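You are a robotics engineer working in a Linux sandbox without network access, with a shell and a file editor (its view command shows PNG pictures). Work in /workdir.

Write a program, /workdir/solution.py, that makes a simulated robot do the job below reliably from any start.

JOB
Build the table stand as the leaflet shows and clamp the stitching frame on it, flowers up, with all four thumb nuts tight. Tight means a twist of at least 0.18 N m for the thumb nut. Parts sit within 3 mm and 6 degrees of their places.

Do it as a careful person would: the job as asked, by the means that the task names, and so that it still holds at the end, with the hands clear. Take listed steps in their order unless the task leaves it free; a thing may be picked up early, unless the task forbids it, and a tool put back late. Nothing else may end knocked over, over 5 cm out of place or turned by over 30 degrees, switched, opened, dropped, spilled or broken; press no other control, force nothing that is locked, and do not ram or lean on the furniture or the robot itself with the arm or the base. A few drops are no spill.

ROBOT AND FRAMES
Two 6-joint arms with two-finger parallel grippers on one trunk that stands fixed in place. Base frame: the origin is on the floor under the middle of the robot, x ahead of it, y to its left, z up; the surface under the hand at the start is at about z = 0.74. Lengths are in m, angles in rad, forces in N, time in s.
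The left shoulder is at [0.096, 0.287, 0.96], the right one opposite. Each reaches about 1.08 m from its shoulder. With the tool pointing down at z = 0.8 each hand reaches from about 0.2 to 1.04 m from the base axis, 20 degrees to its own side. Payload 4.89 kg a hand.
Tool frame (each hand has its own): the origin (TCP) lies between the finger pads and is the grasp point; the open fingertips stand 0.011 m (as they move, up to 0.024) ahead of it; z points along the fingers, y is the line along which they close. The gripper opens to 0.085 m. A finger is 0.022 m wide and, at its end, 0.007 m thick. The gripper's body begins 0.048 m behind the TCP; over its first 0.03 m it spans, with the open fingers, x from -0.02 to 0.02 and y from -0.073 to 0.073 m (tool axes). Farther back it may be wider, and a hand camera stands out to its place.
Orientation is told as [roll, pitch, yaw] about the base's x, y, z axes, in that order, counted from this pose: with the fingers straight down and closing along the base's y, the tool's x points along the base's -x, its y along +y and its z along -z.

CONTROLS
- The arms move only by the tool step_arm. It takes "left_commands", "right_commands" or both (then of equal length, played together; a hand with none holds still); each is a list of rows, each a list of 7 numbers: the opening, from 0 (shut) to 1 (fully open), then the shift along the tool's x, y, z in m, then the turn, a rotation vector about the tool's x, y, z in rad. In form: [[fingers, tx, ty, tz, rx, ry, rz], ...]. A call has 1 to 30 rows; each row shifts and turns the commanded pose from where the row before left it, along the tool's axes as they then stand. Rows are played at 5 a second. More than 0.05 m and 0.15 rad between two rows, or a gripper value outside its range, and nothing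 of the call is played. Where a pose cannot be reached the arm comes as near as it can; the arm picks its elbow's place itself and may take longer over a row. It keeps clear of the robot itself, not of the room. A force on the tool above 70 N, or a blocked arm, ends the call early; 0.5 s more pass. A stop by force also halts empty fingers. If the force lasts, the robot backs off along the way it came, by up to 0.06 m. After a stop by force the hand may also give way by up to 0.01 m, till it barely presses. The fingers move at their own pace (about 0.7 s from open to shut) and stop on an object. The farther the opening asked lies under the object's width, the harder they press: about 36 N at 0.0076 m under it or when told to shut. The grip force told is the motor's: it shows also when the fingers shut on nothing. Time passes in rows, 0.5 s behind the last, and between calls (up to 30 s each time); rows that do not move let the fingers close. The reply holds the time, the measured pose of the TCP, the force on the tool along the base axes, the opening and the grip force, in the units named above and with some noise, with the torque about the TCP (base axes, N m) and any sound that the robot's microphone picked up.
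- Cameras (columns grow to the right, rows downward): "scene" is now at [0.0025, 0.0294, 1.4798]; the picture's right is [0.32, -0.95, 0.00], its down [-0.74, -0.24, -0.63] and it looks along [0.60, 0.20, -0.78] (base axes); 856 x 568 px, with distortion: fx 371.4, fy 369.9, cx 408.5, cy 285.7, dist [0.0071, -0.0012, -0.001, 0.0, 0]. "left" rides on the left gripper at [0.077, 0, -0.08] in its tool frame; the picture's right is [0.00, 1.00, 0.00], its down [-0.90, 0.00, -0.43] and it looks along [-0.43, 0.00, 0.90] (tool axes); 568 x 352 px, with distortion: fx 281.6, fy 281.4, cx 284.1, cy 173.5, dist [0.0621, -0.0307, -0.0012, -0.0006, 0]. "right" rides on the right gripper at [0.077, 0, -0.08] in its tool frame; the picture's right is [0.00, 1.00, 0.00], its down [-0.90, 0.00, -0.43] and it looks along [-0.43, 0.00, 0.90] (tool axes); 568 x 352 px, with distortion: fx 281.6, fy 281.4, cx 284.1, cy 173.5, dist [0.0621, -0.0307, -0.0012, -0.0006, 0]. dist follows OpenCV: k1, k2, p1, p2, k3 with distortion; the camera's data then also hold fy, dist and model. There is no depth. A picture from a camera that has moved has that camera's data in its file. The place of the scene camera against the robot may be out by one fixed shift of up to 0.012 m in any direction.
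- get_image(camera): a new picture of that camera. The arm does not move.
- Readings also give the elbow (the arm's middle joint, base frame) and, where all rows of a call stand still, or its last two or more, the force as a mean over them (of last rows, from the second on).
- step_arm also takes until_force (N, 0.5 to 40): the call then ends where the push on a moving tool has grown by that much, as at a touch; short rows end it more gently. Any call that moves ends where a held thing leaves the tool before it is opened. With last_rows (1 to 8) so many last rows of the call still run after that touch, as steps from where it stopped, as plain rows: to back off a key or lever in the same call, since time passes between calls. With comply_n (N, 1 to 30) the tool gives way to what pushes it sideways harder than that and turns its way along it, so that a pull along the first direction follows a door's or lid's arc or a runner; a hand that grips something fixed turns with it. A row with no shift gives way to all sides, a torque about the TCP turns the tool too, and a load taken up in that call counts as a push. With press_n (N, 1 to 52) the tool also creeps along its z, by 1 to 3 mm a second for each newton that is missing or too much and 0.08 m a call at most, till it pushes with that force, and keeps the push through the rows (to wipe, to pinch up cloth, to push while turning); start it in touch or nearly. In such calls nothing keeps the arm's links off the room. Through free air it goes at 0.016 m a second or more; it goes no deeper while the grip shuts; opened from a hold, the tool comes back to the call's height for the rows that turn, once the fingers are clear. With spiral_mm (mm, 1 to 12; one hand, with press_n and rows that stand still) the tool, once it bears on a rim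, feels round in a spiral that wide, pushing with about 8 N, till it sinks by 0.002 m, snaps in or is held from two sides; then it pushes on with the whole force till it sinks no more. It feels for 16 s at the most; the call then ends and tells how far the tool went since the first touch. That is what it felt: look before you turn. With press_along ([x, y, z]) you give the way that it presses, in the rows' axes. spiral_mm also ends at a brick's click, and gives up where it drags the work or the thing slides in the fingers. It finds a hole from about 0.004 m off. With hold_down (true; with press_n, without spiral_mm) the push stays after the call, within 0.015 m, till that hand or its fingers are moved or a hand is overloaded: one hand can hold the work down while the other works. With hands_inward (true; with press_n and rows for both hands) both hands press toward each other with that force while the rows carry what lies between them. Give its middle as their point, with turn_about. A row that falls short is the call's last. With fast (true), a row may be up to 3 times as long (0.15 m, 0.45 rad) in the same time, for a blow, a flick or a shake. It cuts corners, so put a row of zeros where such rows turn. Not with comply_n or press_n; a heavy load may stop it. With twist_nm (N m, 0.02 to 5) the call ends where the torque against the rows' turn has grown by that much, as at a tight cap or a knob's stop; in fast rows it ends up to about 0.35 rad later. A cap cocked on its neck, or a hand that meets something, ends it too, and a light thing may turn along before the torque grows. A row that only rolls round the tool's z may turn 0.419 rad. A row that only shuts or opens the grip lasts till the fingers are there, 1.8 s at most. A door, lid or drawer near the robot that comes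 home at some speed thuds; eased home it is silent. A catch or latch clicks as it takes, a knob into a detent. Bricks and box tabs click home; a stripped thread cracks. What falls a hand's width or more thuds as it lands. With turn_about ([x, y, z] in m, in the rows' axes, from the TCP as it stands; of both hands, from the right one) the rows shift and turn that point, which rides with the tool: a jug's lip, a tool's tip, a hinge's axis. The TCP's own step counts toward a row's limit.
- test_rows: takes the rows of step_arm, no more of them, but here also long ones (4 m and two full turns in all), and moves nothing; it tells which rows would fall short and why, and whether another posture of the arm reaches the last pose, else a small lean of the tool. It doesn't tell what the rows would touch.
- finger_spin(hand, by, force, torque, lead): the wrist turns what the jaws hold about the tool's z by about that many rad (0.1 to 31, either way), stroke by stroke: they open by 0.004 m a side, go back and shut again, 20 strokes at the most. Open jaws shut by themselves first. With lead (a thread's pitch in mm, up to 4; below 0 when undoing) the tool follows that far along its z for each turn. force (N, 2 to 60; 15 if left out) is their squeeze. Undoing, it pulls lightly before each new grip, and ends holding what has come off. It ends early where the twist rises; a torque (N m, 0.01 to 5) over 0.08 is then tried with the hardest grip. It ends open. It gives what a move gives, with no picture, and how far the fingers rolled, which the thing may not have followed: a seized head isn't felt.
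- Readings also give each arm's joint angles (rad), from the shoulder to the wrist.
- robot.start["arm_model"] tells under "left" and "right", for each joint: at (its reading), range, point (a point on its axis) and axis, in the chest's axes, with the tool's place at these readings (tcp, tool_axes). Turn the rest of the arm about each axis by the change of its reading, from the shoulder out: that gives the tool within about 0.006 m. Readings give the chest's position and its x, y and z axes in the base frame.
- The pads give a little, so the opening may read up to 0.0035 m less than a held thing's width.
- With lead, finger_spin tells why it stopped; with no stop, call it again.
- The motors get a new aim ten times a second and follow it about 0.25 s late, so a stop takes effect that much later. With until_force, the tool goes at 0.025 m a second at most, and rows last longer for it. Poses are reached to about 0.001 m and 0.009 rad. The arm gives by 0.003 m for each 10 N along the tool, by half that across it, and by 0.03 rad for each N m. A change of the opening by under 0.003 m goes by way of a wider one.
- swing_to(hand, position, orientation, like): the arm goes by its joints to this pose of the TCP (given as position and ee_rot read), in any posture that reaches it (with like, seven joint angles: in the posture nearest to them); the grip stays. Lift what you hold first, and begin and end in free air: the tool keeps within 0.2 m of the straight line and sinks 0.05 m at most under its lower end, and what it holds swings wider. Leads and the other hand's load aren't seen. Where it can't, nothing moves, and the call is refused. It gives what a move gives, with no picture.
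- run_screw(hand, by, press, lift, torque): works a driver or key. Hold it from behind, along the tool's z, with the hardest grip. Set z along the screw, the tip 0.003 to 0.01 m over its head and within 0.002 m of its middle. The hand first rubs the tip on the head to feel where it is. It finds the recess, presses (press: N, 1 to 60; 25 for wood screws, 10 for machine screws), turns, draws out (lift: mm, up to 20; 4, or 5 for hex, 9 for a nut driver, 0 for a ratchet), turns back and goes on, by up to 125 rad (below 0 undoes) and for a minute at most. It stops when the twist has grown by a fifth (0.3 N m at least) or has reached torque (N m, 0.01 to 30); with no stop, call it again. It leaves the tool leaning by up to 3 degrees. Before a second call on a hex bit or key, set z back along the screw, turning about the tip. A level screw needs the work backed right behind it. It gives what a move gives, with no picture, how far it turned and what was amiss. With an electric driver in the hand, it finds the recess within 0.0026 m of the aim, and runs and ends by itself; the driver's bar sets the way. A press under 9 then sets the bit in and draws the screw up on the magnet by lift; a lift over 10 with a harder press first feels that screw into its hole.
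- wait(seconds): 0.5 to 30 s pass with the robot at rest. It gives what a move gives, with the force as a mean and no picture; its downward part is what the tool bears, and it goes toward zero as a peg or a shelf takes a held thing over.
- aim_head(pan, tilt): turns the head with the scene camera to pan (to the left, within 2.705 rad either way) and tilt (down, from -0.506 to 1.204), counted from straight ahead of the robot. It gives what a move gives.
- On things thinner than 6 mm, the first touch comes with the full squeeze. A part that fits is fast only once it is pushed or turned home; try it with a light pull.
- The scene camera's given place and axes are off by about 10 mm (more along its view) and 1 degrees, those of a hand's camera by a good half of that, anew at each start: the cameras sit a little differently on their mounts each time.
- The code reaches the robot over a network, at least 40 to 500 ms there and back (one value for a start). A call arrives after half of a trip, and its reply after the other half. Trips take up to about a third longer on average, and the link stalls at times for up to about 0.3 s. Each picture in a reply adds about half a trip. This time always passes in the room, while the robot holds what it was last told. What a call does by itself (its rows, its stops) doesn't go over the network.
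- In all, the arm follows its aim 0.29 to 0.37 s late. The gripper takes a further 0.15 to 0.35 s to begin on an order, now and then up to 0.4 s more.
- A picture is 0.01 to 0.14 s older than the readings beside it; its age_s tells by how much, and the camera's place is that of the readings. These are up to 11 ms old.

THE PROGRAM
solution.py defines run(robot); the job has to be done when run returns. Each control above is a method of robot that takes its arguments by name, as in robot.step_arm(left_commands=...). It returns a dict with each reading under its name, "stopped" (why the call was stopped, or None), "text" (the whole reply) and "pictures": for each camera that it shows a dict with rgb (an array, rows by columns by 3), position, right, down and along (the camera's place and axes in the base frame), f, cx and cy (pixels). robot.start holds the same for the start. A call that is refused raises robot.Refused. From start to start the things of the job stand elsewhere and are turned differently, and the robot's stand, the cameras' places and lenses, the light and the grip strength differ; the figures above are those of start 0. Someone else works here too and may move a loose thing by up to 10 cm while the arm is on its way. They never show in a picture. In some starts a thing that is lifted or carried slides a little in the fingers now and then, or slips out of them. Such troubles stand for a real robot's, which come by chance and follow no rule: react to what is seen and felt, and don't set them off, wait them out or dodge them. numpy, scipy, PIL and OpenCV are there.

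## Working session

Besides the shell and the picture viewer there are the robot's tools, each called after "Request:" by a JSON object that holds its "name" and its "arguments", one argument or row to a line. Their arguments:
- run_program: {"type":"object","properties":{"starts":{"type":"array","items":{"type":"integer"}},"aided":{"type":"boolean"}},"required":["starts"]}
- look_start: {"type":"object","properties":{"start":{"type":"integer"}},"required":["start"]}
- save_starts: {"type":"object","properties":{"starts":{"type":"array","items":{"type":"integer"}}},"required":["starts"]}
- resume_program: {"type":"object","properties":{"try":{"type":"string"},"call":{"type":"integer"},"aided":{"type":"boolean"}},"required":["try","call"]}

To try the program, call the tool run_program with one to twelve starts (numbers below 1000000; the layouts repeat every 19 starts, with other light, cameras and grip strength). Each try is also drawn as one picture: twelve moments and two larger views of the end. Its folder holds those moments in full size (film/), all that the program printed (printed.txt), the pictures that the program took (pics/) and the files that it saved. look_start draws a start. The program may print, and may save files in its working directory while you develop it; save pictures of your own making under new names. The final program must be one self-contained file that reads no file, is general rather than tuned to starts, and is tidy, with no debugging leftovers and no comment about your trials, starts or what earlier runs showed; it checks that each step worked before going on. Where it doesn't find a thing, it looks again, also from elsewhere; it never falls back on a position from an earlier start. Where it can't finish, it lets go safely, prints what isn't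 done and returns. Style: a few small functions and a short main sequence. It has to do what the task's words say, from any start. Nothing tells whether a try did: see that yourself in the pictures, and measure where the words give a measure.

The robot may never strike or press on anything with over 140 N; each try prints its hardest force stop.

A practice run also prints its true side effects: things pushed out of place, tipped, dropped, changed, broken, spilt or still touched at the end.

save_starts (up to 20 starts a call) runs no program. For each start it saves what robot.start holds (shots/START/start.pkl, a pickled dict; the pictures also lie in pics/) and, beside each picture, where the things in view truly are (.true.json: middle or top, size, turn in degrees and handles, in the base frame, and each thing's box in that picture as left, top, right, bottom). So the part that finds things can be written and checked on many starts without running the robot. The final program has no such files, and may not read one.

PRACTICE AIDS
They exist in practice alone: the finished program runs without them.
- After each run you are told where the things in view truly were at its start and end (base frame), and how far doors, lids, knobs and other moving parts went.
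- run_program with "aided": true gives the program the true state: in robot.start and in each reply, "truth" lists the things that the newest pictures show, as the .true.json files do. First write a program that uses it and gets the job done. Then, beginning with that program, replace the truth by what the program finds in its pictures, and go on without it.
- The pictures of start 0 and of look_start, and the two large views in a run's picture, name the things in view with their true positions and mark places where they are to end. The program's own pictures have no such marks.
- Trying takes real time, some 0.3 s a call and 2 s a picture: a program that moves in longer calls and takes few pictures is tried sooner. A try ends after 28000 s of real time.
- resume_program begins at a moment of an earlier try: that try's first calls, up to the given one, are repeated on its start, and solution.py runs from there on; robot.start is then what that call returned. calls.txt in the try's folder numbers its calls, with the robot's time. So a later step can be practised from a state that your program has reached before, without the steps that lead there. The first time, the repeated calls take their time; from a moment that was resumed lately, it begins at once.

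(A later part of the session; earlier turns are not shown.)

```bash
cd /workdir && cat src/b_shapes.py
```

```text
# ---------------------------------------------------------------- shapes

def rect(width, depth):
    return np.array([[-1, -1], [1, -1], [1, 1], [-1, 1]]) * (width / 2, depth / 2)


def disc(diameter, sides=20):
    a = np.arange(sides) * 2 * np.pi / sides
    return np.c_[np.cos(a), np.sin(a)] * diameter / 2


def solid(colour, outline, *rings, at=(0, 0)):
    """A convex outline (mm) drawn through heights, each given as z or as (z, scale)."""
    rings = [ring if isinstance(ring, tuple) else (ring, 1) for ring in rings]
    return colour, np.array([np.c_[outline * s + at, np.full(len(outline), z)] for z, s in rings]) / 1000


def mark(outline, z, at=(0, 0)):
    """The rim of a hole in a top face."""
    return solid(None, outline, z, at=at)[1][0]


class Shape:
    """Convex solids and marks, with points along their edges and inside them."""

    def __init__(self, solids, marks=(), step=0.002, below=np.inf):
        self.solids, self.marks = solids, marks
        self.colours = np.array([colour for colour, _ in solids])
        planes, edges, inner = [], [], []
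        for k, (colour, V) in enumerate(solids):
            W = np.roll(V, -1, 1)
            side = unit(np.cross((W - V)[:-1], V[1:] - V[:-1]))
            cap = np.tile(unit(np.cross(V[0, 1] - V[0, 0], V[0, 2] - V[0, 1])), (1, V.shape[1], 1))
            faces = np.concatenate([-cap, side, cap])
            flat = np.concatenate([faces, -(faces * np.concatenate([V[:1], V])).sum(2, keepdims=True)], 2)
            planes.append(np.r_[flat[0, :1], flat[1:-1].reshape(-1, 4), flat[-1, :1]])
            for edge in ((V, W, faces[:-1], faces[1:]), (V[:-1], V[1:], np.roll(side, 1, 1), side)):
                edge = np.concatenate(edge, 2).reshape(-1, 12)
                edges += [np.c_[edge, np.full(len(edge), k)]] * (colour not in ('flower', 'hole', 'table'))
            ring = V[len(V) // 2:][0, ::max(1, V.shape[1] // 4)]
            inner.append(np.concatenate([ring + (V.mean((0, 1)) - ring) * s for s in (0.3, 0.7)]))
        edges += [np.c_[V, np.roll(V, -1, 0), np.tile([*UP, *UP, -1], (len(V), 1))] for V in marks]
        self.planes, self.first = np.concatenate(planes), np.cumsum([0] + [len(p) for p in planes[:-1]])
        self.inner = np.concatenate(inner)
        self.corners = np.concatenate([V.reshape(-1, 3) for _, V in solids])
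        self.middle = (self.corners.min(0) + self.corners.max(0)) / 2
        self.radius = norm(self.corners - self.middle, axis=1).max()
        self.sample(np.concatenate(edges), step, below)

    def sample(self, edges, step, below):
        lengths = norm(edges[:, 3:6] - edges[:, :3], axis=1)
        counts = np.maximum(1, np.round(lengths / np.where(edges[:, 12] < 0, min(step, 0.003), step))).astype(int)
        share = np.concatenate([(np.arange(n) + 0.5) / n for n in counts])[:, None]
        edges = np.repeat(edges, counts, 0)
        points = edges[:, :3] * (1 - share) + edges[:, 3:6] * share
        own = edges[:, 12:] == np.arange(len(self.solids))
        bare = ((np.where(own, 1, self.gaps(points)).min(1) > 3e-4) | (edges[:, 12] < 0)) & (points[:, 2] < below)
        self.points, edges = points[bare], edges[bare]
        self.tangents, self.faces = unit(edges[:, 3:6] - edges[:, :3]), edges[:, 6:12].reshape(-1, 2, 3)
        self.sharp = (self.faces.prod(1).sum(1) < 0.6) | (edges[:, 12] < 0)
        self.skin = np.r_[self.corners, self.points[::max(1, round(0.006 / step))]]

    def gaps(self, points):
        """How far each point lies outside each solid, at least."""
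        return np.maximum.reduceat(points @ self.planes[:, :3].T + self.planes[:, 3], self.first, 1)

    def entries(self, eye, points):
        """The share of the way from the eye to each point at which each solid is met, else inf."""
        slope = (points - eye) @ self.planes[:, :3].T
        share = -(self.planes[:, :3] @ eye + self.planes[:, 3] + 1e-4) / np.where(slope == 0, 1e-12, slope)
        enter = np.maximum.reduceat(np.where(slope < 0, share, 0), self.first, 1)
        leave = np.minimum.reduceat(np.where(slope < 0, 1, np.minimum(share, 1)), self.first, 1)
        return np.where(enter < leave, enter, np.inf)

    def edges_from(self, eye):
        """Indices of the edge points that show as lines from there."""
        facing = np.einsum('nk,nfk->nf', eye - self.points, self.faces) > 0
        i = np.flatnonzero(np.where(self.sharp, facing.any(1), facing.sum(1) == 1))
        return i[self.entries(eye, self.points[i]).min(1) > 1]

    def colours_from(self, eye):
        """The colour that covers each inner point from there."""
        return self.colours[self.entries(eye, self.inner).argmin(1)]


def joined(members, step=0.006):
    """One shape from (shape, pose) pairs."""
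    return Shape([(colour, carry(T, V)) for shape, T in members for colour, V in shape.solids],
                 [carry(T, V) for shape, T in members for V in shape.marks], step)


BOTH = (-1, 1)
POSTS = [(115 * x, 97 * y) for y in BOTH for x in BOTH]
LEG_HOLES = (-99.75, -33.25, 33.25, 99.75)
ROUND = ('pincushion', 'thumb nut')
LEAFLET_STEP = solid('table', rect(419, 12), 0, 0.3, at=(0, -141))
SHAPES = {
    'board': Shape([solid('wood', rect(290, 290), 0, 22)],
                   [mark(rect(16.5, 16.5), 22, at) for at in POSTS] +
                   [mark(rect(10.4, 10.4), 22, (0, 122)), mark(rect(82, 44), 22, (-40, -112)),
                    mark(disc(10.8, 12), 22, (55, -112))], 0.008),
    'dish': Shape([solid('teal', rect(77, 39), 0, 2.5)] +
                  [solid('teal', rect(77, 2.4), 1.5, 23.8, at=(0, 19.6 * y)) for y in BOTH] +
                  [solid('teal', rect(2.4, 39), 1.5, 23.8, at=(38.4 * x, 0)) for x in BOTH], (), 0.003),
    'pincushion': Shape([solid('wood', disc(9.6, 10), 0, 15), solid('wood', disc(40), 15, 29),
                         solid('red', disc(39.8), 29, 32, (36.3, 0.91), (41.3, 0.72), (43.2, 0.45), (44.3, 0.15))], (), 0.003),
    'leg': Shape([solid('wood', rect(16, 16), 0, 15), solid('wood', rect(23.5, 23.5), 15, 104.6),
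                  solid('any', disc(5.9, 12), 104.6, 147)], (), 0.003),
    'side bar': Shape([solid('wood', rect(38.8, 38), 0, 16, at=(0, 95.1 * y)) for y in BOTH] +
                      [solid('wood', rect(31.2, 152.2), 0, 12, at=(-3.8, 0)), solid('wood', rect(7.6, 151.8), 0, 19.4, at=(15.6, 0))],
                      [mark(disc(7.7, 12), 16, (-4.5, 97 * y)) for y in BOTH], 0.004),
    'frame': Shape([solid('wood', rect(259.4, 16), 0, 14, at=(0, 66.9 * y)) for y in BOTH] +
                   [solid('wood', rect(15.6, 117.8), 0, 14, at=(121.9 * x, 0)) for x in BOTH] +
                   [solid('white', rect(228.2, 117.8), 0, 3), solid('flower', rect(34, 34), 2, 3.5, at=(-76, -18))], (), 0.006),
    'toe clamp': Shape([solid('wood', rect(23.8, 32), 0, 20, at=(0, 7)), solid('wood', rect(23.8, 14), 10.7, 20, at=(0, -16)),
                        solid('hole', rect(4, 4), 19.4, 20.4, at=(0, 11))], [mark(disc(7.6, 12), 20, (0, 11))]),
    'thumb nut': Shape([solid('brass', disc(14, 12), 0, 6), solid('brass', disc(25.8), 6, 14.8, (16, 0.91)),
                        solid('hole', rect(3, 3), 15.4, 16.4)], [mark(disc(6.6, 12), 16)]),
    'chart post': Shape([solid('wood', rect(10, 10), 0, 15), solid('wood', rect(15.6, 15.6), 15, 140),
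                         solid('wood', rect(101.8, 14), 140, 157)], [mark(rect(92, 2.8), 157)], 0.004),
    'card': Shape([solid('any', rect(89.8, 2.1), 0, 65)], (), 0.003),
    'leg rack': Shape([solid('wood', rect(255.6, 55.6), 0, 20.3)], [mark(rect(18.2, 18.2), 20.3, (x, 0)) for x in LEG_HOLES], 0.005),
    'post rack': Shape([solid('wood', rect(256, 51.8), 0, 20)], [mark(rect(12, 12), 20, (-65.25, 0))], 0.005),
    'holder': Shape([solid('wood', rect(56, 44), 0, 20)], [mark(disc(11.7, 12), 20)], 0.003),
    'leaflet': Shape([solid('white', rect(419, 186) - (0, 40), 0, (266, (1, 0.01))), LEAFLET_STEP], (), 0.008),
}
TIPS = {kind: Shape(SHAPES[kind].solids, (), 0.001, z) for kind, z in (('leg', 0.02), ('chart post', 0.02), ('pincushion', 0.014))}
LEAFLET_FOOT = Shape([solid('white', rect(419, 24), 0, 1, at=(0, -121)), LEAFLET_STEP], (), 0.008)
# What stands on the next table and at this one's far end, from this table's right edge.
SURROUNDINGS = Shape([solid('any', rect(2000, 500), 0, z, at=(0, y)) for y, z in ((-340, 115), (1240, 70))], (), 0.1)
RACKS = {'leg rack': [('leg', mm(x, 0, 5)) for x in LEG_HOLES],
         'post rack': [('chart post', mm(-65.25, 0, 5)), ('card', mm(69.75, 0, 8))]}


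def fingertip(width):
    """How far the fingertips stand ahead of the TCP, in metres."""
    return np.sqrt(0.0575 ** 2 - (width / 2 - 0.0055) ** 2) - 0.033


@functools.lru_cache(None)
def gripper(width_mm):
    """The fingers, the body and the camera, in the tool frame."""
    tip, half = 1000 * fingertip(width_mm / 1000), width_mm / 2
    slices = [(-160, 76, 30, 38), (-92, 76, 0, 42), (-88, 40, 0, 72), (-68, 40, 0, 72),
              (tip - 51, 30, half, half + 32), (tip - 38, 24, half, half + 18), (tip - 20, 22, half, half + 12),
              (tip, 22, half, half + 8)]
    solids = [solid('any', disc(115, 14), -160, -83), solid('any', rect(40, 70), -88, -48),
              solid('any', rect(36, 32), -108, -76, at=(84, 0)), solid('any', rect(40, 32), -130, -77, at=(55, 0))]
    for y in BOTH:
        rings = [np.c_[rect(wide, outer - inner) + (0, y * (outer + inner) / 2), np.full(4, z)] / 1000
                 for z, wide, inner, outer in slices[1:]]
        solids += [('any', np.array(pair)) for pair in zip(rings, rings[1:])]
    return Shape(solids, (), 0.012)


class Thing:
    """Something in the room: where it is believed to be, and what it rides on."""

    def __init__(self, kind, T, shape=None, on=None):
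        self.kind, self.shape, self.on = kind, shape or SHAPES[kind], on
        self.move_to(T)

    def move_to(self, T):
        self.T, self.middle = T, T[:3, :3] @ self.shape.middle + T[:3, 3]
        self.skin = carry(T, self.shape.skin)
        self.low, self.high = self.skin.min(0), self.skin.max(0)

    def own(self, points):
        """Points in the thing's own frame."""
        return (points - self.T[:3, 3]) @ self.T[:3, :3]

    def gaps(self, points):
        return self.shape.gaps(self.own(points)).min(1)

    def hides(self, eye, points):
        rays = unit(points - eye)
        near = norm(np.cross(rays, self.middle - eye), axis=1) < self.shape.radius
        if near.any():
            near[near] = self.shape.entries(self.own(eye), self.own(points[near] - 0.002 * rays[near])).min(1) <= 1
        return near

    def overlaps(self, other):
        return self.is_near(other, 0) and (other.gaps(carry(self.T, self.shape.inner)) < 0.0015).mean() > 0.15

    def gap_to(self, other, enough=0.03):
        """About how far the two lie apart, up to `enough`; below zero where they overlap."""
        return other.gap_from(self.skin, self.gap_from(other.skin, enough)) if self.is_near(other, enough) else enough

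    def is_near(self, other, gap):
        return max(*(self.low - other.high), *(other.low - self.high)) < gap

    def gap_from(self, points, enough):
        points = points[((points > self.low - enough) & (points < self.high + enough)).all(1)]
        return min(self.gaps(points).min(), enough) if len(points) else enough
```

```bash
cd /workdir && cat src/e_plan.py
```

```text
# ---------------------------------------------------------------- choosing grips

# A grip: its point (mm), the axis it closes along, the width there, how far the fingertips reach past the point,
# how far the hand is set towards the camera's side so that the part's end shows, and what speaks against it.
Grip = collections.namedtuple('Grip', 'point axis width bite offset cost', defaults=[0, 0])
# A part: how deep it goes in (mm), how many turns of it are alike, what it goes on, its grips,
# and the ways it can lie (roll and pitch in degrees), the most upright first.
Part = collections.namedtuple('Part', 'depth turns base grips rests')
PARTS = {
    'dish': Part(6, 2, 'board', [Grip((0, 0, 18), 1, 41.9, 7)] + [Grip((38.3 * s, 0, 19), 0, 3, 7, cost=0.6) for s in BOTH] +
                 [Grip((0, 19.5 * s, 19), 1, 3, 7, cost=0.6) for s in BOTH], [(0, 0), (90, 0), (180, 0)]),
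    'pincushion': Part(13, 24, 'board', [Grip((0, 0, 24), 0, 40, 5.5)], [(0, 0), (45.4, 0), (90, 0), (122, 0), (180, 0)]),
    'leg': Part(15, 4, 'board', [Grip((0, 0, z), k, 24, 14, 0, z < 90) for z in (93, 55) for k in (0, 1)], [(0, 0), (90, 0)]),
    'side bar': Part(43, 1, 'leg', [Grip((0, y, 8), 0, 39, 5, 15, abs(y) / 50) for y in (0, -45, 45)], [(0, 0), (180, 0)]),
    'frame': Part(8, 1, 'side bar', [Grip((0, 67 * y, 9), 1, 16, 4, 40) for y in BOTH], [(0, 0)]),
    'toe clamp': Part(27, 1, 'leg', [Grip((0, 9, 11), 0, 24, 6), Grip((0, 0, 14), 1, 46, 5, cost=0.6), Grip((0, -10, 16), 0, 24, 3.5, cost=0.9)],
                      [(0, 0), (0, 90), (0, -90), (-90, 0), (180, 0)]),
    'thumb nut': Part(7, 24, 'leg', [Grip((0, 0, 11), 0, 25.5, 6)], [(0, 0), (90, 0), (180, 0)]),
    'chart post': Part(15, 2, 'board', [Grip((0, 0, 149), 1, 14, 7), Grip((0, 0, 105), 0, 16, 7, cost=0.6)], [(90, 0)]),
    'card': Part(12, 2, 'chart post', [Grip((0, 0, 54), 1, 1.5, 10)], [(90, 0)]),
}
TALL, WIDE = ('leg', 'chart post', 'card'), ('side bar', 'frame')
TILTS = np.radians([0, 6, -6, 12, -12, 18, -18, 25, -25, 35, -35, 45, -45, 55, -55, 64, -64])
Move = collections.namedtuple('Move', 'cost arm hold width opening goal')


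def resting(kind, rest, z, lean=(0, 0, 0)):
    """The pose of a part that lies so on a surface at this height, its middle over the origin."""
    T = pose(turn=lean) @ pose(turn=Rotation.from_euler('xy', rest, degrees=True).as_rotvec())
    corners = carry(T, SHAPES[kind].corners)
    return shifted(T, (*-(T[:3, :3] @ SHAPES[kind].middle)[:2], z - corners[:, 2].min()))


def shows_tip(shape, hold):
    """Whether the hand's camera sees the lower end of a part that is held so."""
    return (shape.entries((hold @ MOUNT)[:3, 3], shape.solids[0][1][0] + 0.003 * UP).min(1) > 1).any()


def finger_axes(kind, grip, down):
    """The ways, in the part's frame, in which a tool that points about down can take this grip."""
    axes = [np.eye(3)[grip.axis]]
    if kind in ROUND:
        axes = [level(np.arctan2(down[0], -down[1]) + a) for a in np.arange(12 if abs(down[2]) > 0.95 else 1) * np.pi / 12]
    for y in (sign * axis for axis in axes for sign in BOTH if abs(axis @ down) < 0.75):
        z = unit(down - y * (down @ y))
        nearest = np.eye(3)[np.argmax(abs(z))] * np.sign(z[np.argmax(abs(z))])
        z = nearest if nearest @ z > 0.97 else z
        yield np.c_[np.cross(y, z), y, z]


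@functools.lru_cache(100)
def holds(kind, down, tilt, cramped):
    """Tool poses, in the part's frame, that grip it; each with its width and its cost. Cramped ones are shallow and off centre."""
    found, sine = [], abs(np.sin(tilt))
    for grip in PARTS[kind].grips:
        most = (np.max((1000 * SHAPES[kind].corners - grip.point) @ down) - 2.5 - 11 * sine) / np.cos(tilt)
        bites = set(np.minimum((grip.bite, grip.bite - 7 * sine), most) - 3 * cramped)
        for axes, bite, aside in itertools.product(finger_axes(kind, grip, np.array(down)), bites, (-6, 6) if cramped else (0,)):
            T = pose((grip.point + axes[:, 0] * (grip.offset + aside)) / 1000)
            T[:3, :3] = axes
            hold = T @ pose(turn=(0, tilt, 0)) @ pose(UP * (bite / 1000 - fingertip(grip.width / 1000)))
            found.append((hold, grip.width / 1000, grip.cost + 0.5 * (kind in TIPS and not shows_tip(SHAPES[kind], hold))))
    return found


def backed(T, by):
    return T @ pose(-UP * by)


def alike(kind, goal):
    """The poses in which the part looks the same as at the goal."""
    return np.array([goal @ mm(yaw=360 * k / PARTS[kind].turns) for k in range(PARTS[kind].turns)])


def sits(part, T):
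    """Whether the part is at this pose; a nut may be anywhere along its thread, and a card leans."""
    shift, turn = part.middle - Thing(part.kind, T).middle, turn_of(inv(T) @ part.T)
    shift *= {'thumb nut': (1, 1, 0.4), 'card': 0.6}.get(part.kind, 1)
    return norm(shift) < 0.003 and norm(turn[:2] if part.kind in (*ROUND, 'leg') else turn) < 0.1


class Planner:
    """Finds grips and moves among things that stay where they are."""

    def __init__(self, arms, things):
        self.arms, self.things, self.strains = arms, things, {}

    def strain(self, arm, T, kind, at, width, opening):
        """What speaks against gripping or letting go of a part at a pose with the tool at T; inf if it can't be done."""
        key = arm.side, opening, *np.round(T, 3).ravel()
        if key not in self.strains:
            part, self.strains[key] = Thing(kind, at), np.inf
            poses = np.array([T, T] + [backed(T, by) for by in (0.03, 0.06, 0.1)] + [shifted(T, UP * by) for by in (0.03, 0.06, 0.1, 0.14)])
            spare = min(arm.spare(poses[:6]).min(), arm.spare(shifted(T, UP * (0.925 - part.low[2]))) + 0.02)
            if spare > 0.008 and Thing('hand', T, gripper(round(opening * 1000))).gap_to(part, 0.001) > 0.0005:
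                near = [thing for thing in self.things if thing.is_near(part, 0.3)]
                gap = arm.room(poses, [width] + [opening] * 4 + [width] * 4, near, 0.01, 0.0015)
                if gap > 0.0015:
                    self.strains[key] = 0.6 * (1 - gap / 0.01) ** 2 + 10 * max(0, 0.05 - spare) + 0.8 * lean_of(T)
                    self.strains[key] += 0.25 * sum(is_close(T, other) for other in arm.troubles)
        return self.strains[key]

    def move(self, kind, start, goals, cramped=False):
        """The easiest way to take a part from this pose to one of the goals, or None."""
        easiest, bound = None, np.inf
        steepest = 0.03 if kind == 'thumb nut' and goals[0, 2, 3] > TABLE + 0.1 else 1.15
        for tilt, arm in itertools.product(TILTS, self.arms):
            ways = holds(kind, tuple(-start[2, :3]), tilt, cramped)
            for hold, width, cost in sorted(ways, key=lambda way: (start @ way[0])[:3, 0] @ (arm.foot - start[:3, 3]) > 0):
                ends, cost = goals @ hold, cost + 0.1 * (arm.sign < 0)
                least = np.where(-ends[:, 2, 2] > np.cos(steepest), 0.8 * lean_of(ends), np.inf)
                if cost + 0.8 * lean_of(start @ hold) + least.min() >= bound:
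                    continue
                narrow = self.strain(arm, start @ hold, kind, start, width, width + 0.009)
                if cost + narrow + least.min() >= bound:
                    continue
                pick, opening = min((narrow + 0.15, width + 0.009),
                                    (self.strain(arm, start @ hold, kind, start, width, width + 0.018), width + 0.018))
                spare, roll = arm.posture(ends)[:2]
                for k in np.argsort(abs(roll)):
                    if spare[k] > 0.008 and cost + pick + least[k] < bound:
                        total = cost + pick + self.strain(arm, ends[k], kind, goals[k], width, width + 0.008)
                        if total < bound:
                            easiest, bound = Move(total, arm, hold, width, opening, goals[k]), total - 0.04
        return easiest

    def relays(self, part, spots, height, cramped):
        """Moves that lay the part at one of these spots of the table, no less upright than it is, and never on a thin peg."""
        spots = [spot for spot in spots if all(thing.gap_from(np.array([[*spot, height]]), 0.05) > 0.045 for thing in self.things)]
        for rest, spot in itertools.product(PARTS[part.kind].rests[part.kind == 'pincushion':], spots[:14]):
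            lying = resting(part.kind, rest, height)
            for yaws in np.radians([[0, 30], [60, 90], [120, 150]]) if lying[2, 2] > part.T[2, 2] - 0.3 else ():
                stops = [Thing(part.kind, pose((*spot, 0), UP * yaw) @ lying) for yaw in (*yaws, *yaws + np.pi)]
                stops = [alike(part.kind, stop.T) for stop in stops if all(stop.gap_to(thing) > 0.01 for thing in self.things)]
                if stops and (move := self.move(part.kind, part.T, np.concatenate(stops), cramped)):
                    yield move

    def relay(self, part, goals, spots, height, cramped):
        """The best move to the table from which the part can go on to one of the goals; failing that,
        one that leaves it more nearly upright; or None."""
        options = [(-np.inf, None)]
        spots = sorted(spots, key=lambda spot: norm(spot - part.middle[:2]) + norm(spot - goals[0, :2, 3]))
        for move in itertools.islice(self.relays(part, spots, height, cramped), 12):
            if onward := self.move(part.kind, move.goal, goals):
                options.append((-move.cost - 1.5 * onward.cost, move))
                if onward.cost < 0.6:
                    break
            elif move.goal[2, 2] > part.T[2, 2] + 0.3:
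                options.append((-10 - move.cost, move))
        return best(options)[1]


# Where the parts go, in the leaflet's order, from the middle of the board's underside; y points away from the dish.
STEPS = [
    ('dish', [mm(-40, -112, 16)]),
    ('pincushion', [mm(55, -112, 9)]),
    ('leg', [mm(x, y, 7) for x, y in POSTS]),
    ('side bar', [mm(119.5 * x, 0, 112, 90 - 90 * x) for x in BOTH]),
    ('frame', [mm(0, 0, 124)]),
    ('toe clamp', [mm(x, np.sign(y) * 86, 128, 90 - 90 * np.sign(y)) for x, y in POSTS]),
    ('thumb nut', [mm(x, y, 148) for x, y in POSTS]),
    ('chart post', [mm(0, 122, 7)]),
    ('card', [mm(0, 122, 152)]),
]
```

```bash
cd /workdir && cat src/g_job.py
```

```text
# ---------------------------------------------------------------- measuring from close by

def measure(bench, part, view):
    """Correct a lying part's pose; True if it was about right. A card is seen edge on, which tells nothing along it."""
    spin = 0.2 * (part.kind not in ROUND or lean_of(part.T) > 0.2)
    score, T = bench.sight(part, [view], (0.004, 0.004, 0, 0, 0, spin))
    log('  seen', round(score, 2), pp(inv(part.T) @ T))
    dev_fit(part, T, bench.known(part))  # dev
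    if score < 0.35:
        raise Setback(f'the {part.kind} is not where it was')
    before = part.T
    part.move_to(T @ pose((inv(T) @ before)[:3, 3] * (part.kind == 'card', 0, 0)))
    return sits(part, before)


def measure_in_hand(arm, view, jolted=False):
    """Correct where the held part sits in the fingers; False if it is not seen there. It is taken to have slid,
    or to have turned as well, only where that fits clearly better. A tall part hangs plumb unless it was jolted,
    and its slide is felt; a leg that is held by its stud may have turned round that."""
    held, fits = arm.carried(view.tool), []
    roll, yaw = 0.04 if held.kind == 'frame' else 0.002, 0.1 if arm.width < 0.6 * arm.gripped else 0.003
    for slide, pitch in [(0, 0), (0, 0.05)][:1 + jolted] if held.kind in TALL else [(0, 0), (0.003, 0), (0.003, 0.05)]:
        changes = itertools.product((0, 1.5 * slide, 3 * slide), (0, -3 * pitch, 3 * pitch))
        starts = [shifted(view.tool, -UP * down) @ pose(turn=(0, turn, 0)) @ arm.load.T for down, turn in set(changes)]
        fits.append(best_fit(held, starts, [view], (0.002, 0.0002, slide, roll, pitch, yaw), (), view.tool))
    trust, sideways = 1.02 if jolted else 1.09, [norm((T @ inv(arm.load.T) - view.tool)[:2, 3]) for _, T in fits]
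    score, T = fits[np.argmax([score / trust ** k / (1 + (sideways[k] / 0.005) ** 4) for k, (score, _) in enumerate(fits)])]
    log('  in hand', round(score, 2), pp(inv(view.tool) @ T @ inv(arm.load.T)), 'of', *[round(s, 2) for s, _ in fits])
    dev_fit(held, T, [])  # dev
    if score > 0.35 and held.kind != 'card':
        arm.load.move_to(inv(view.tool) @ T)
        if held.kind in TIPS:
            measure_tip(arm, view)
    return score > 0.35


def measure_tip(arm, view):
    """Correct the held part's swing in the fingers by its lower end alone, if that shows."""
    tip, lever = Thing(arm.load.kind, view.tool @ arm.load.T, TIPS[arm.load.kind]), norm(arm.load.T[:3, 3])
    starts = [view.tool @ pose(turn=(0, swing / lever, 0)) @ arm.load.T for swing in np.linspace(-0.005, 0.005, 9)]
    score, T = best_fit(tip, starts, [view], (0, 0, 0, 0.0003 / lever, 0.002 / lever, 0), (), view.tool, (2, 2, 2))
    log('  tip', round(score, 2), len(view.shown(tip, ())), (inv(view.tool) @ T - arm.load.T)[:3, 3] * 1000)
    dev_fit(tip, T, [])  # dev
    if score > 0.5:
        arm.load.move_to(inv(view.tool) @ T)


def measure_stand(bench, view, hiding=()):
    """Correct the stand's pose; False if it is not where it was."""
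    others = [*bench.known(bench.board), *hiding]
    stand = fit(bench.whole(bench.board), [view], (0.001, 0.001, 0, 0, 0, 0.005), others, (6, 4, 3, 2, 2))
    score = likeness(stand, [view], others)
    log('  stand', round(score, 2), len(view.shown(stand, others)), pp(inv(bench.board.T) @ stand.T, 2))
    if score > 0.33:
        bench.shift(bench.board, stand.T)
    else:
        bench.lose(bench.board)
    return score > 0.33


def measure_seat(bench, view, held, seat):
    """The seat's pose in the room, by the edges of just those parts that take the held one."""
    kind, goal = PARTS[held.kind].base, Thing(held.kind, bench.board.T @ seat)
    bases = [thing for thing in bench.known() if thing.kind == kind and thing.is_near(goal, 0.005)]
    base = Thing(kind, bench.board.T, joined([(thing.shape, inv(bench.board.T) @ thing.T) for thing in bases], 0.003))
    others = [thing for thing in bench.known() if thing not in bases] + [held]
    fit(base, [view], (0.0003, 0.0003, 0, 0, 0, 0.02 if kind == 'chart post' else 0.001), others, (3, 2, 2))
    log('  seat', round(likeness(base, [view], others), 2), len(view.shown(base, others)), pp(inv(goal.T) @ base.T @ seat, 2))
    return base.T @ seat


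def is_seen_sitting(bench, part, views):
    """Whether the pictures show the part at the pose that it is believed to have."""
    spin = 0.1 * (part.kind not in ROUND)
    fits = [bench.sight(part, views, spread) for spread in ((0.002, 0.002, 0, 0, 0, spin), (0.002, 0.002, 0.003, 0.05, 0.05, spin))]
    score, T = fits[int(fits[1][0] > 1.3 * fits[0][0])]
    log('  placed', part.kind, round(score, 2), pp(inv(part.T) @ T), 'of', *[round(s, 2) for s, _ in fits])
    dev_fit(part, T, bench.known(part))  # dev
    return score > 0.4 and sits(Thing(part.kind, T), part.T)


# ---------------------------------------------------------------- feeling a part into its seat

TIGHT, TWIST = 0.19, 0.27


def feel_slide(arm, T, depth):
    """Touch the rim beside the opening with the load; gives how far that has slid down in the fingers."""
    rim = shifted(T, UP * depth + 0.004 * T[:3, 1])
    arm.move(shifted(rim, UP * 0.036))
    force = arm.force
    arm.play(arm.between(arm.aim, shifted(rim, -0.01 * UP), 0.002) + [shifted(rim, -0.01 * UP)] * 2, until_force=3)
    slide = arm.tool[2, 3] - 0.0003 * (arm.force - force)[2] - rim[2, 3] if arm.stopped else 0
    log('    slide', round(slide * 1000, 1), arm.force - force, bool(arm.stopped), arm.time)
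    arm.play([shifted(arm.aim, UP * 0.004)])
    return slide


def peck(arm, T, depth, tries):
    """Dip the load into its opening, where that was seen and round about; gives the tool's end pose once it goes in."""
    across, along = 0.0005 * T[:3, 1], (0.0005 + 0.005 * norm(arm.load.T[:3, 3])) * np.cross(T[:3, 1], UP)
    force, steps = (3, [*range(-2, 6), 5.5, 5.5]) if arm.load.kind == 'card' else (25, [-1, 1, 3.3, 5.5, 5.5])
    for k in range(tries):
        here = shifted(T, np.sqrt(k) * (along * np.cos(2.4 * k) + across * np.sin(2.4 * k)))
        arm.move(shifted(here, UP * (depth + 0.003)), step=0.02)
        here = shifted(here, (here - arm.tool)[:3, :3] @ arm.load.T[:3, 3] * (1, 1, 0))
        dip, torque = [shifted(here, UP * (depth - z / 1000)) for z in steps], arm.torque
        arm.play(dip, until_force=force)
        sunk, cocked = T[2, 3] + depth - arm.tool[2, 3], arm.load.kind in WIDE and norm(arm.torque - torque) > 0.13
        log('    peck', k, pp(pose(-T[:3, 3]) @ arm.tool @ inv(T) @ pose(T[:3, 3]), 2), 'F', arm.force, 'M', arm.torque - torque, arm.time)
        if sunk > 0.0033 and not cocked:
            return here
        T = shifted(T, UP * max(0, -sunk - 0.001))
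    arm.play([shifted(arm.aim, UP * (arm.tool - arm.aim)[2, 3])])


def spiral(arm, T, depth):
    """Feel round on the rim for the opening; gives the tool's end pose if the load sinks in."""
    arm.move(shifted(T, UP * (max(depth, arm.tool[2, 3] - T[2, 3]) + 0.0015)), step=0.01)
    arm.play([arm.aim] * 2, press_n=9, spiral_mm=4, press_along=(-arm.aim[2, :3]).tolist())
    arm.take_up()
    log('    spiral', pp(pose(-T[:3, 3]) @ arm.tool @ inv(T) @ pose(T[:3, 3]), 2), arm.force, arm.time, tail(arm.reply))
    if arm.tool[2, 3] < T[2, 3] + depth - 0.003:
        return shifted(arm.aim, UP * (T - arm.aim)[2, 3])


def lower(arm, T, depth):
    """Lower the load till it sits with the tool at T; False if it sticks much higher up, or if nothing bears it."""
    end, deeper = shifted(T, -0.002 * UP), shifted(T, -0.009 * UP)
    for force in (8, 18):
        arm.play(arm.between(arm.aim, end, 0.003) + [end] * 2, until_force=force)
        log('    lower', pp(pose(-T[:3, 3]) @ arm.tool @ inv(T) @ pose(T[:3, 3]), 2), arm.force, arm.torque, arm.time, bool(arm.stopped))
        if arm.tool[2, 3] < T[2, 3] + 0.002:
            break
    borne = arm.stopped or arm.force[2] > 2.5 or not arm.play(arm.between(arm.aim, deeper, 0.0015) + [deeper] * 2, until_force=3)
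    log('    borne', bool(borne), (arm.tool - T)[2, 3] * 1000)
    return bool(borne) and arm.tool[2, 3] < T[2, 3] + 0.4 * depth


def find_opening(arm, T, depth):
    """The tool's end pose once the load has entered its seat, or None. A wide load would only cock in a spiral."""
    if arm.load.kind in WIDE:
        return peck(arm, T, depth, 9)
    end = peck(arm, T, depth, 6)
    return spiral(arm, T, depth) if end is None else end


def insert(arm, T, depth):
    """Bring the load into a seat of this depth, with the tool to end at about T; False if it does not go in."""
    end = find_opening(arm, T, depth)
    return end is not None and lower(arm, end, depth)


def rock_in(arm, T, depth):
    """Dip one corner of the card into the slot, slide it to the slot's end, and only then lower the other corner."""
    corners = [T @ arm.load.T @ mm(x=45 * side, yaw=90 - 90 * side) for side in BOTH]
    _, tilted, along = best((arm.spare(S := corner @ pose(turn=(0, 0.17, 0)) @ inv(corner) @ T), S, corner[:3, 0]) for corner in corners)
    end = find_opening(arm, shifted(tilted, -0.004 * along), depth)
    if end is None:
        return False
    aside = np.cross(UP, along) * (np.cross(UP, along) @ (end - tilted)[:3, 3])
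    way = [shifted(S, aside + 0.002 * along + UP * (depth - 0.0055)) for S in (tilted, T)]
    arm.play(arm.between(arm.aim, way[0], 0.002) + arm.between(*way, 0.002), until_force=8)
    log('    rocked', arm.force, arm.torque)
    return lower(arm, shifted(T, aside), depth)


def spin(arm):
    """Run a loose nut two and a half turns down; False if it stops before that."""
    arm.call('finger_spin', hand=arm.side, by=15.5, force=15, torque=TWIST, lead=1)
    arm.take_up()
    arm.opening = float(arm.width)
    log('    spin', pp(arm.tool), arm.force, arm.width, arm.time, tail(arm.reply))
    if 'nothing' in (arm.stopped or ''):
        raise Setback('the thumb nut has left the fingers')
    return not arm.stopped


def start_thread(arm, T, depth):
    """Set the nut on the stud and run it down to just over the clamp; False if no stud is felt."""
    arm.move(shifted(T, UP * (depth + 0.003)), step=0.01)
    force = arm.force
    arm.play([shifted(T, UP * (depth - z / 1000)) for z in (0, 2, 3.5, 3.5, 3.5)])
    log('    on stud', (arm.tool - T)[:3, 3] * 1000, arm.force - force)
    if (arm.tool - arm.aim)[2, 3] + 0.0003 * (arm.force - force)[2] < 0.0014:
        return False
    arm.play([shifted(T, UP * (depth - 0.002))] * 2)
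    if spin(arm):
        arm.move(shifted(T, UP * 0.003))
        spin(arm)
    return True


# ---------------------------------------------------------------- picking and putting

def reach_for(bench, part, move):
    """Look at the part from close by and bring the open fingers round it; gives the tool's pose there."""
    arm = bench.use(move.arm)
    arm.opening = move.opening
    bench.go(backed(part.T @ move.hold, 0.075))
    if part.on is bench.board:
        if not measure_stand(bench, arm.look()):
            raise Setback('the stand is not where it was')
    elif not measure(bench, part, arm.look()):
        arm.move(backed(part.T @ move.hold, 0.075))
        measure(bench, part, arm.look())
    T = part.T @ move.hold
    arm.move(backed(T, 0.05), T, until_force=8)
    return T


def grip(part, move):
    move.arm.grip(0)
    log('  gripped', round(float(move.arm.width) * 1000, 1), 'of', move.width * 1000, move.arm.force, move.arm.time, move.arm.reply.get(move.arm.side + '_finger_force'))
    if not max(move.width - 0.004, 0.0007) < move.arm.width < move.width + 0.003:
        raise Setback(f'the {part.kind} is not in the grip')


def pick(bench, part, move):
    """Grip the part and lift it off."""
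    arm, T = move.arm, reach_for(bench, part, move)
    miss = pose((inv(T) @ arm.tool)[:3, 3] * (1, 0, 1), turn_of(inv(T) @ arm.tool) * (0, 1, 0))
    grip(part, move)
    bench.held, part.on = part, None
    arm.load, arm.gripped = Thing(part.kind, inv(move.hold @ miss)), float(arm.width)
    arm.move(shifted(arm.aim, UP * 0.03), step=0.011)


def draw_back(arm, opening):
    arm.grip(opening)
    arm.move(backed(arm.aim, 0.025), backed(arm.aim, 0.085), step=0.03)


def let_go(bench, T, on=None):
    """Leave the held part at this pose and draw back."""
    arm, part = bench.arm, bench.held
    part.move_to(T)
    arm.load, bench.held, part.on = None, None, on
    draw_back(arm, max(arm.gripped + 0.008, float(arm.width)))


def line_up(bench, seat, depth, jolted):
    """Hold the part over its seat and measure both, anew if the stand has moved or the part has slid;
    gives the tool's end pose."""
    arm = bench.arm
    for attempt in range(4):
        before = arm.load.T
        bench.go(shifted(bench.board.T @ seat @ inv(before), UP * (depth + 0.06)))
        view = arm.look()
        if not measure_stand(bench, view, [arm.carried(view.tool)]):
            bench.look_again()
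            continue
        if not measure_in_hand(arm, view, jolted) and (attempt or arm.load.kind not in TALL):
            raise Setback(f'the {arm.load.kind} is not seen in the hand')
        T = dev_offset(measure_seat(bench, view, arm.carried(view.tool), seat)) @ inv(arm.load.T)
        slide = feel_slide(arm, T, depth) if arm.load.kind in TALL else 0
        if abs(slide) < 0.003:
            return shifted(T, UP * slide)
        arm.load.move_to(inv(T) @ shifted(T @ before, -slide * UP))
    raise Setback(f'the {arm.load.kind} cannot be lined up')


def put(bench, seat):
    """Fit the held part into its seat on the stand, and see that it sits there."""
    arm, part = bench.arm, bench.held
    depth, feel = PARTS[part.kind].depth / 1000, {'thumb nut': start_thread, 'card': rock_in}.get(part.kind, insert)
    if not any(feel(arm, line_up(bench, seat, depth, attempt > 0), depth) for attempt in range(4)):
        raise Setback(f'the {part.kind} does not go in')
    let_go(bench, shifted(bench.board.T @ seat, UP * 0.002 * (part.kind == 'thumb nut')), bench.board)
    if not is_seen_sitting(bench, part, bench.circle(arm, part.middle) if part.kind == 'card' else [arm.look()]):
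        bench.lose(part)
        raise Setback(f'the {part.kind} does not sit in its place')


def set_down(bench, goal):
    """Put the held part on the table, or back into its rack."""
    arm = bench.arm
    for attempt in range(3):
        bench.go(shifted(goal @ inv(arm.load.T), UP * 0.04))
        measure_in_hand(arm, arm.look(), attempt > 0)
        if insert(arm, goal @ inv(arm.load.T), 0.012):
            break
    let_go(bench, goal)


def recover(bench):
    """After a setback: free the hand, look at the place again, and put back what is still held."""
    arm = bench.arm
    arm.settle()
    arm.troubles.append(arm.tool)
    if arm.load and arm.holds_on():
        arm.move(shifted(arm.aim, UP * 0.045), step=0.01)
    else:
        if bench.held:
            bench.lose(bench.held)
        arm.load = bench.held = None
        draw_back(arm, min(max(arm.opening, float(arm.width) + 0.008), 0.085))
    bench.look_again()
    dev_truth(bench); dev_save(bench, '')  # dev
    if bench.held:
        set_down(bench, bench.held.T)


# ---------------------------------------------------------------- the job

def choose(bench, kind, place):
    """The part of this kind that is easiest to move, its move, and whether that ends at the place or on the table.
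    One that lies in the way at the place comes first."""
    goals = alike(kind, bench.board.T @ place)
    parts = [thing for thing in bench.known() if thing.kind == kind and thing.on is not bench.board]
    parts = [part for part in parts if part.is_near(Thing(kind, goals[0]), 0.02)] or parts
    planners = {part: Planner(bench.arms, bench.known(part)) for part in parts}
    moves = [(-move.cost, part, move) for part in parts if (move := planners[part].move(kind, part.T, goals))]
    if moves:
        return *best(moves)[1:], True
    for cramped, part in itertools.product((False, True), parts):
        if move := planners[part].relay(part, goals, bench.spots, bench.board.T[2, 3], cramped):
            return part, move, False
    raise Setback(f'no {kind} can be taken')


def mount(bench, kind, place):
    """Take a part of this kind to this place of the stand, by way of the table if it needs another grip."""
    for _ in range(4):
        if part := bench.mounted(kind, place):
            return part
        part, move, direct = choose(bench, kind, place)
        seat = inv(bench.board.T) @ move.goal
        log(kind, pp(place, 0), direct, round(move.cost, 2), move.arm.side, pp(part.T), pp(inv(move.hold)), round(move.opening, 3), '' if direct else pp(move.goal))
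        pick(bench, part, move)
        dev_drop(bench, seat); dev_fake(bench)  # dev
        if direct:
            put(bench, seat)
        else:
            set_down(bench, move.goal)
    raise Setback(f'no grip takes the {kind} to its place')


def visit(bench, part):
    """Bring the open fingers round a part that is on the stand; gives the move and the tool's pose."""
    move = Planner(bench.arms, bench.known(part)).move(part.kind, part.T, part.T[None])
    if not move:
        raise Setback(f'the {part.kind} on the stand cannot be reached')
    log('visit', part.kind, round(move.cost, 2), move.arm.side)
    return move, reach_for(bench, part, move)


def square_up(bench, clamp):
    """Straighten a loose clamp on its stud by gripping it once."""
    move, _ = visit(bench, clamp)
    grip(clamp, move)
    draw_back(move.arm, move.width + 0.008)


def twist(nut, move, T, torque):
    """Turn the nut by up to half a turn with the hardest grip; True if it resists with this torque."""
    arm = move.arm
    arm.move(T @ pose(turn=UP * (arm.posture(T)[1] - 1.5)))
    grip(nut, move)
    before = arm.tool  # dev
    arm.play([arm.aim @ pose(turn=UP * angle) for angle in np.linspace(0.1, 3, 30)], twist_nm=torque)
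    resists = 'torque grew' in (arm.stopped or '')
    log('TW', torque, resists, 'by %.2f' % turn_of(inv(before) @ arm.tool)[2], arm.force, arm.torque[2])
    arm.grip(move.width + 0.01)
    return resists


def tighten(bench, nut, place):
    """Turn a nut that is on its stud down till it is tight, then a little more if the grip is strong enough."""
    nut.move_to(bench.board.T @ place @ mm(z=1))
    move, T = visit(bench, nut)
    bench.lose(nut)
    if not any(twist(nut, move, T, TIGHT) for _ in range(8)):
        raise Setback('the nut does not get tight')
    twist(nut, move, T, TWIST)
    dev_twist(move.arm, T)  # dev
    bench.found(nut, bench.board.T @ place)
    nut.on = bench.board
    draw_back(move.arm, move.arm.opening)


def fasten(bench, kind, place):
    """Run a nut down this stud, straighten the clamp under it, and make it tight."""
    nut = mount(bench, kind, place)
    square_up(bench, min((t for t in bench.known() if t.kind == 'toe clamp'), key=lambda t: norm(t.middle - nut.middle)))
    tighten(bench, nut, place)


def build(bench, left):
    """Work through the steps, and strike each off once it is done."""
    if not dev_restore(bench):  # dev
        bench.get_to_know()
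    for kind, places in STEPS:
        step, bench.begun[kind] = fasten if kind == 'thumb nut' else mount, places
        for place in sorted(places, key=lambda T: -norm((bench.board.T @ T)[:3, 3] - bench.arms[0].foot)):
            if RESUME and bench.mounted(kind, place): left.remove(kind); continue  # dev
            dev_save(bench, kind)  # dev
            if kind in (STOP_AT, DEV.get('stop')): raise Setback('stop')  # dev
            keep_trying(lambda: step(bench, kind, place), lambda: recover(bench), 6)
            left.remove(kind)
    dev_save(bench, kind)  # dev
    dev_end(bench)  # dev


def inspect(bench):
    """The parts that pictures from all sides do not show in their places."""
    views = bench.circle(bench.arms[0], bench.board.middle + 0.07 * UP)
    bench.shift(bench.board, bench.sight(bench.board, views)[1])
    parts = [(part, bench.shows(part, views)) for part in bench.known() if part.on is bench.board]
    return [part.kind for part, near in parts if near and not any(is_seen_sitting(bench, part, [view]) for view in near)]


def withdraw(bench):
    """Put back what is held, and take both hands clear."""
    with contextlib.suppress(Setback):
        bench.arm.settle()
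        if bench.held:
            bench.arm.move(shifted(bench.arm.aim, UP * 0.045), step=0.01)
            set_down(bench, bench.held.T)
        draw_back(bench.arm, min(float(bench.arm.width) + 0.008, 0.085))
    with contextlib.suppress(Setback):
        bench.use(None)


def run(robot):
    robot = dev_start(robot)  # dev
    bench = Bench(robot)
    left = [kind for kind, places in STEPS for _ in places]
    try:
        build(bench, left)
        left = inspect(bench)
    except Setback as setback:
        print('stopped:', setback)
    withdraw(bench)
    print('not done: ' + ', '.join(left) if left else 'the stand is built and the frame is clamped')
```

```bash
cd /workdir && cat src/f_bench.py
```

```text
# ---------------------------------------------------------------- knowing where things are

LOOSE = {'frame': 1, 'side bar': 2, 'dish': 1, 'pincushion': 1, 'holder': 1, 'toe clamp': 4, 'thumb nut': 4}
AREA = (0.25, -0.5), (1.1, 0.85)
LEANS = [(a, b, 0) for a, b in itertools.product((0, -0.2, 0.2, -0.55, 0.55), repeat=2) if abs(a) + abs(b) < 0.6]


class Bench:
    """The two arms and what is known of the things on the table."""

    def __init__(self, robot):
        self.arms = [Arm(robot, side) for side in ('left', 'right')]
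        self.board = Thing('board', np.eye(4))
        self.all = [self.board, Thing('leaflet', np.eye(4))]
        for name, contents in RACKS.items():
            rack = Thing(name, np.eye(4))
            self.all += [rack] + [Thing(kind, seat, on=rack) for kind, seat in contents]
        self.all += [Thing(kind, np.eye(4)) for kind, count in LOOSE.items() for _ in range(count)]
        self.lost, self.spots = [thing for thing in self.all if not thing.on], []
        self.arm, self.held, self.begun = self.arms[0], None, {}

    def known(self, *without):
        """The things whose places are known, but for these and what rides on them."""
        gone = [*self.lost, *without]
        return [thing for thing in self.all if thing not in gone and thing.on not in gone and thing is not self.held]

    def mounted(self, kind, place):
        """The part of this kind that sits at this place of the stand, or None."""
        there = (self.board.T @ place)[:3, 3]
        return next((t for t in self.known() if t.on is self.board and t.kind == kind and norm(t.T[:3, 3] - there) < 0.02), None)

    def whole(self, base):
        """A thing and what rides on it, as one."""
        riders = [(thing.shape, inv(base.T) @ thing.T) for thing in self.all if thing.on is base]
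        return Thing(base.kind, base.T, joined([(base.shape, np.eye(4))] + riders) if riders else base.shape)

    def shift(self, base, T):
        change = T @ inv(base.T)
        for thing in self.all:
            if base in (thing, thing.on):
                thing.move_to(change @ thing.T)

    def lose(self, thing):
        thing.on = None
        self.lost += [thing] * (thing not in self.lost)

    def found(self, thing, T):
        self.shift(thing, T)
        self.lost.remove(thing)

    def go(self, target, arm=None):
        (arm or self.arm).travel(target, [thing for thing in self.all if thing is not self.held])

    def use(self, arm):
        """Take the other arm out of the way."""
        for other in self.arms:
            if other is not arm and not other.parked:
                self.go(other.park, other)
            other.parked = other is not arm
        self.arm = arm
        return arm

    def survey(self, arm):
        """Pictures of this arm's half of the table from high up."""
        views, rows = [], [(0.45, 0), (0.58, 0.06), (0.68, 0.15)]
        self.use(arm).opening = 0 if arm.load else 0.085
        for y, order in zip((0.15 + 0.43 * arm.sign, 0.13 + 0.15 * arm.sign), (1, -1)):
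            for x, ahead in rows[::order]:
                self.go(arm.looking((x, y, 1.15), (x + ahead, y, TABLE)))
                views.append(arm.look(arm.load))
        return views

    def circle(self, arm, point):
        """Pictures of a place from four sides."""
        views, toward = [], unit((arm.foot - point) * (1, 1, 0))
        self.use(arm).opening = 0 if arm.load else 0.085
        for turn, back in ((-1.9, 0.12), (-0.6, 0.2), (0.6, 0.06), (1.9, 0.12)):
            heading = np.arctan2(-toward[1], -toward[0]) + turn
            for k, height in itertools.product(np.arange(0, 0.4, 0.02), (1.06, 1.12, 1.18)):
                eye = point * (1, 1, 0) + k * toward - back * level(heading) + UP * height
                T = arm.looking(eye, point + 0.3 * k * toward - 0.02 * level(heading), heading)
                if arm.spare(T) > 0.02 and arm.is_free(T[None], self.known()):
                    self.go(T)
                    views.append(arm.look(arm.load))
                    break
        return views

    def find_board(self, camera, views):
        """The bare board, as a camera shows it that is still to be corrected."""
        found = []
        for T in itertools.islice(Mosaic(views, *AREA).guesses(self.board.shape, pose(UP * TABLE), (), np.pi / 2, 3), 4):
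            board = fit(Thing('board', T), views, reaches=(12, 8, 6, 4, 3), camera=camera)
            found.append((likeness(board, views), board.T))
            camera.fix = np.eye(4)
        log('  board', [(round(s, 2), pp(T)) for s, T in found])
        return best(found + [(0, None)])

    def calibrate(self, arm):
        """Survey the table, and correct the hand camera by the board's edges, seen from all sides."""
        views, first = self.survey(arm), self.board in self.lost
        for view in views:
            arm.camera.learn_tint(view)
        score, T = self.find_board(arm.camera, views) if first else (1, self.board.T)
        if score < 0.45:
            raise Setback('the board is not found')
        near, spread = self.circle(arm, T[:3, 3] + 0.011 * UP), (0.02, 0.02, 0.003 * first, 0, 0, 0.1)
        board = fit(Thing('board', T), near, spread, reaches=(16, 12, 8, 6, 4), camera=arm.camera)
        board = max((Thing('board', board.T @ mm(yaw=90 * k)) for k in range(4)), key=lambda thing: likeness(thing, near))
        fit(board, views + near, spread, reaches=(4, 3, 2, 2, 2), camera=arm.camera)
        log('  calibrated', arm.side, pp(board.T), round(likeness(board, near), 2), pp(arm.camera.fix))
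        if likeness(board, near) < 0.7:
            arm.camera.fix = np.eye(4)
            self.lose(self.board)
            raise Setback('the board is not where it was seen')
        if first:
            self.found(self.board, board.T)
        for view in views + near:
            del view.labels
        return views + near

    def rests(self, kind, dropped=False, leans=((0, 0, 0),)):
        """The ways in which a thing may lie on the table or in the holder; once dropped, also on the board or up on the stand."""
        dropped &= kind in PARTS
        ways = PARTS[kind].rests if dropped or kind == 'pincushion' else [(0, 0)]
        heights = [0, 0.022, 0.127][:1 + dropped * (1 + any(thing.kind == 'side bar' and thing.on for thing in self.all))]
        places = [*itertools.product(ways, heights, leans)] + [((0, 0), 0.007, (0, 0, 0))] * (kind == 'pincushion')
        return [resting(kind, way, self.board.T[2, 3] + height, lean) for way, height, lean in places]

    def sight(self, thing, views, spread=FLAT):
        """How well and where the pictures show a thing near its believed pose; a card's lean in its slot is left out."""
        seen = self.whole(thing) if thing is self.board else thing
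        others = self.known(thing) if thing is self.board else [other for other in self.known() if other is not thing]
        fits = []
        for lean in (0, -0.035, 0.035, -0.07, 0.07) if thing.kind == 'card' else (0,):
            score, T = best_fit(seen, [thing.T @ pose(turn=(lean, 0, 0))], views, spread, others)
            fits.append((score, T @ pose(turn=(-lean, 0, 0))))
        return best(fits)

    def recall(self, part, views):
        """Look for a lost part in and over the free seats that parts of its kind come from or go to."""
        others, fits = self.known(), [(0.5, None, None, None)]
        seats = [(base, seat) for base in others for kind, seat in RACKS.get(base.kind, ()) if kind == part.kind]
        for base, seat in seats + [(self.board, seat) for seat in self.begun.get(part.kind, ())]:
            there = Thing(part.kind, base.T @ seat)
            if base in others and not any(other.kind == part.kind and other.overlaps(there) for other in others):
                starts = [shifted(there.T, UP * z) @ pose(turn=(lean, 0, 0))
                          for z in np.arange(0, PARTS[part.kind].depth + 4, 5) / 1000 for lean in (0, -0.06, 0.06)]
                score, T = best_fit(there, starts, best_views(there, views, others, 3), FREE, others)
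                log('  recall', part.kind, base.kind, round(score, 2), pp(inv(there.T) @ T))
                fits.append((score - 30 * max(0, norm((T - there.T)[:2, 3]) - 0.002), T, base, there.T))
        _, T, base, seated = best(fits)
        if base:
            self.found(part, T)
            if sits(part, seated):
                part.on = base
                part.move_to(seated)

    def seek(self, views, dropped=False, least=LIKELY, around=None):
        """Look for the lost things in these pictures; around a given place, also for parts that lean on something."""
        mosaic = Mosaic(views, *AREA)
        near = None if around is None else Mosaic(views, around[:2] - 0.26, around[:2] + 0.26)
        for kind in dict.fromkeys(thing.kind for thing in self.all if thing in self.lost):
            for thing in [thing for thing in self.lost if thing.kind == kind and dropped]:
                self.recall(thing, views)
            if lost := [thing for thing in self.lost if thing.kind == kind]:
                model, others = self.whole(lost[0]), self.known()
                outline, enough = (LEAFLET_FOOT, 0.25) if kind == 'leaflet' else (SHAPES[kind], least)
                found = mosaic.search(model, outline, self.rests(kind, dropped), others, len(lost), enough)
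                if near and kind in PARTS:
                    found += near.search(model, outline, self.rests(kind, True, LEANS), others, len(lost), SURE, True)
                for thing, (_, seen) in zip(lost, distinct(found, enough)):
                    self.found(thing, seen.T)
        return mosaic

    def get_to_know(self):
        """Correct both cameras, then find every thing and the places of the table where a part may be set down."""
        views = []
        for arm in self.arms:
            views += keep_trying(lambda: self.calibrate(arm), lambda: arm.settle(), 3)
        mosaic = self.seek(views)
        self.seek(views, True, 0.5)
        self.spots = mosaic.bare_spots() + [thing.middle[:2] for thing in self.known() if thing.kind in PARTS and not thing.on]
        for arm in self.arms:
            arm.surroundings = [Thing('surroundings', pose((0.7, mosaic.right_edge(), TABLE)), SURROUNDINGS)]

    def shows(self, thing, views):
        """The pictures that should show the thing best; none if even these would show little of it."""
        others = [other for other in self.known() if other is not thing]
        near = best_views(thing, views, others, 3)
        edges = near and len(thing.shape.edges_from(thing.own(near[0].T[:3, 3])))
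        return near if near and len(near[0].shown(thing, others)) > 0.25 * edges + 12 else []

    def review(self, views):
        """Drop from the known things those that these pictures should show but don't, and take up those that they clearly show."""
        for thing in sorted(self.known(), key=lambda thing: bool(thing.on)):
            if thing.on is not self.board and thing in self.known() and (near := self.shows(thing, views)):
                score, T = self.sight(thing, near)
                log('  review', thing.kind, round(score, 2), pp(inv(thing.T) @ T))
                if score > (0.2 if thing.kind == 'leaflet' else 0.3 if thing.on else 0.42):
                    self.shift(thing, T)
                else:
                    self.lose(thing)
        self.seek(views, True, SURE)

    def look_again(self):
        """Look round the hand's place, and over the whole table if something is still missing."""
        first, place = self.arm, self.arm.tool[:3, 3] * (1, 1, 0) + UP * TABLE
        views = self.circle(first, place)
        self.review(views)
        if self.lost:
            views += [view for arm in sorted(self.arms, key=lambda arm: arm is first) for view in self.survey(arm)]
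            self.review(views)
            self.seek(views, True, 0.5, place)
        self.use(first)
        if self.board in self.lost:
            raise Setback('the stand is not found')


def keep_trying(action, remedy, times):
    """Do the action; after each setback apply the remedy and do it anew."""
    for attempt in range(times):
        try:
            if attempt:
                remedy()
            return action()
        except Setback as setback:
            log('SETBACK', str(setback)[:150])
            if attempt == times - 1:
                raise
```

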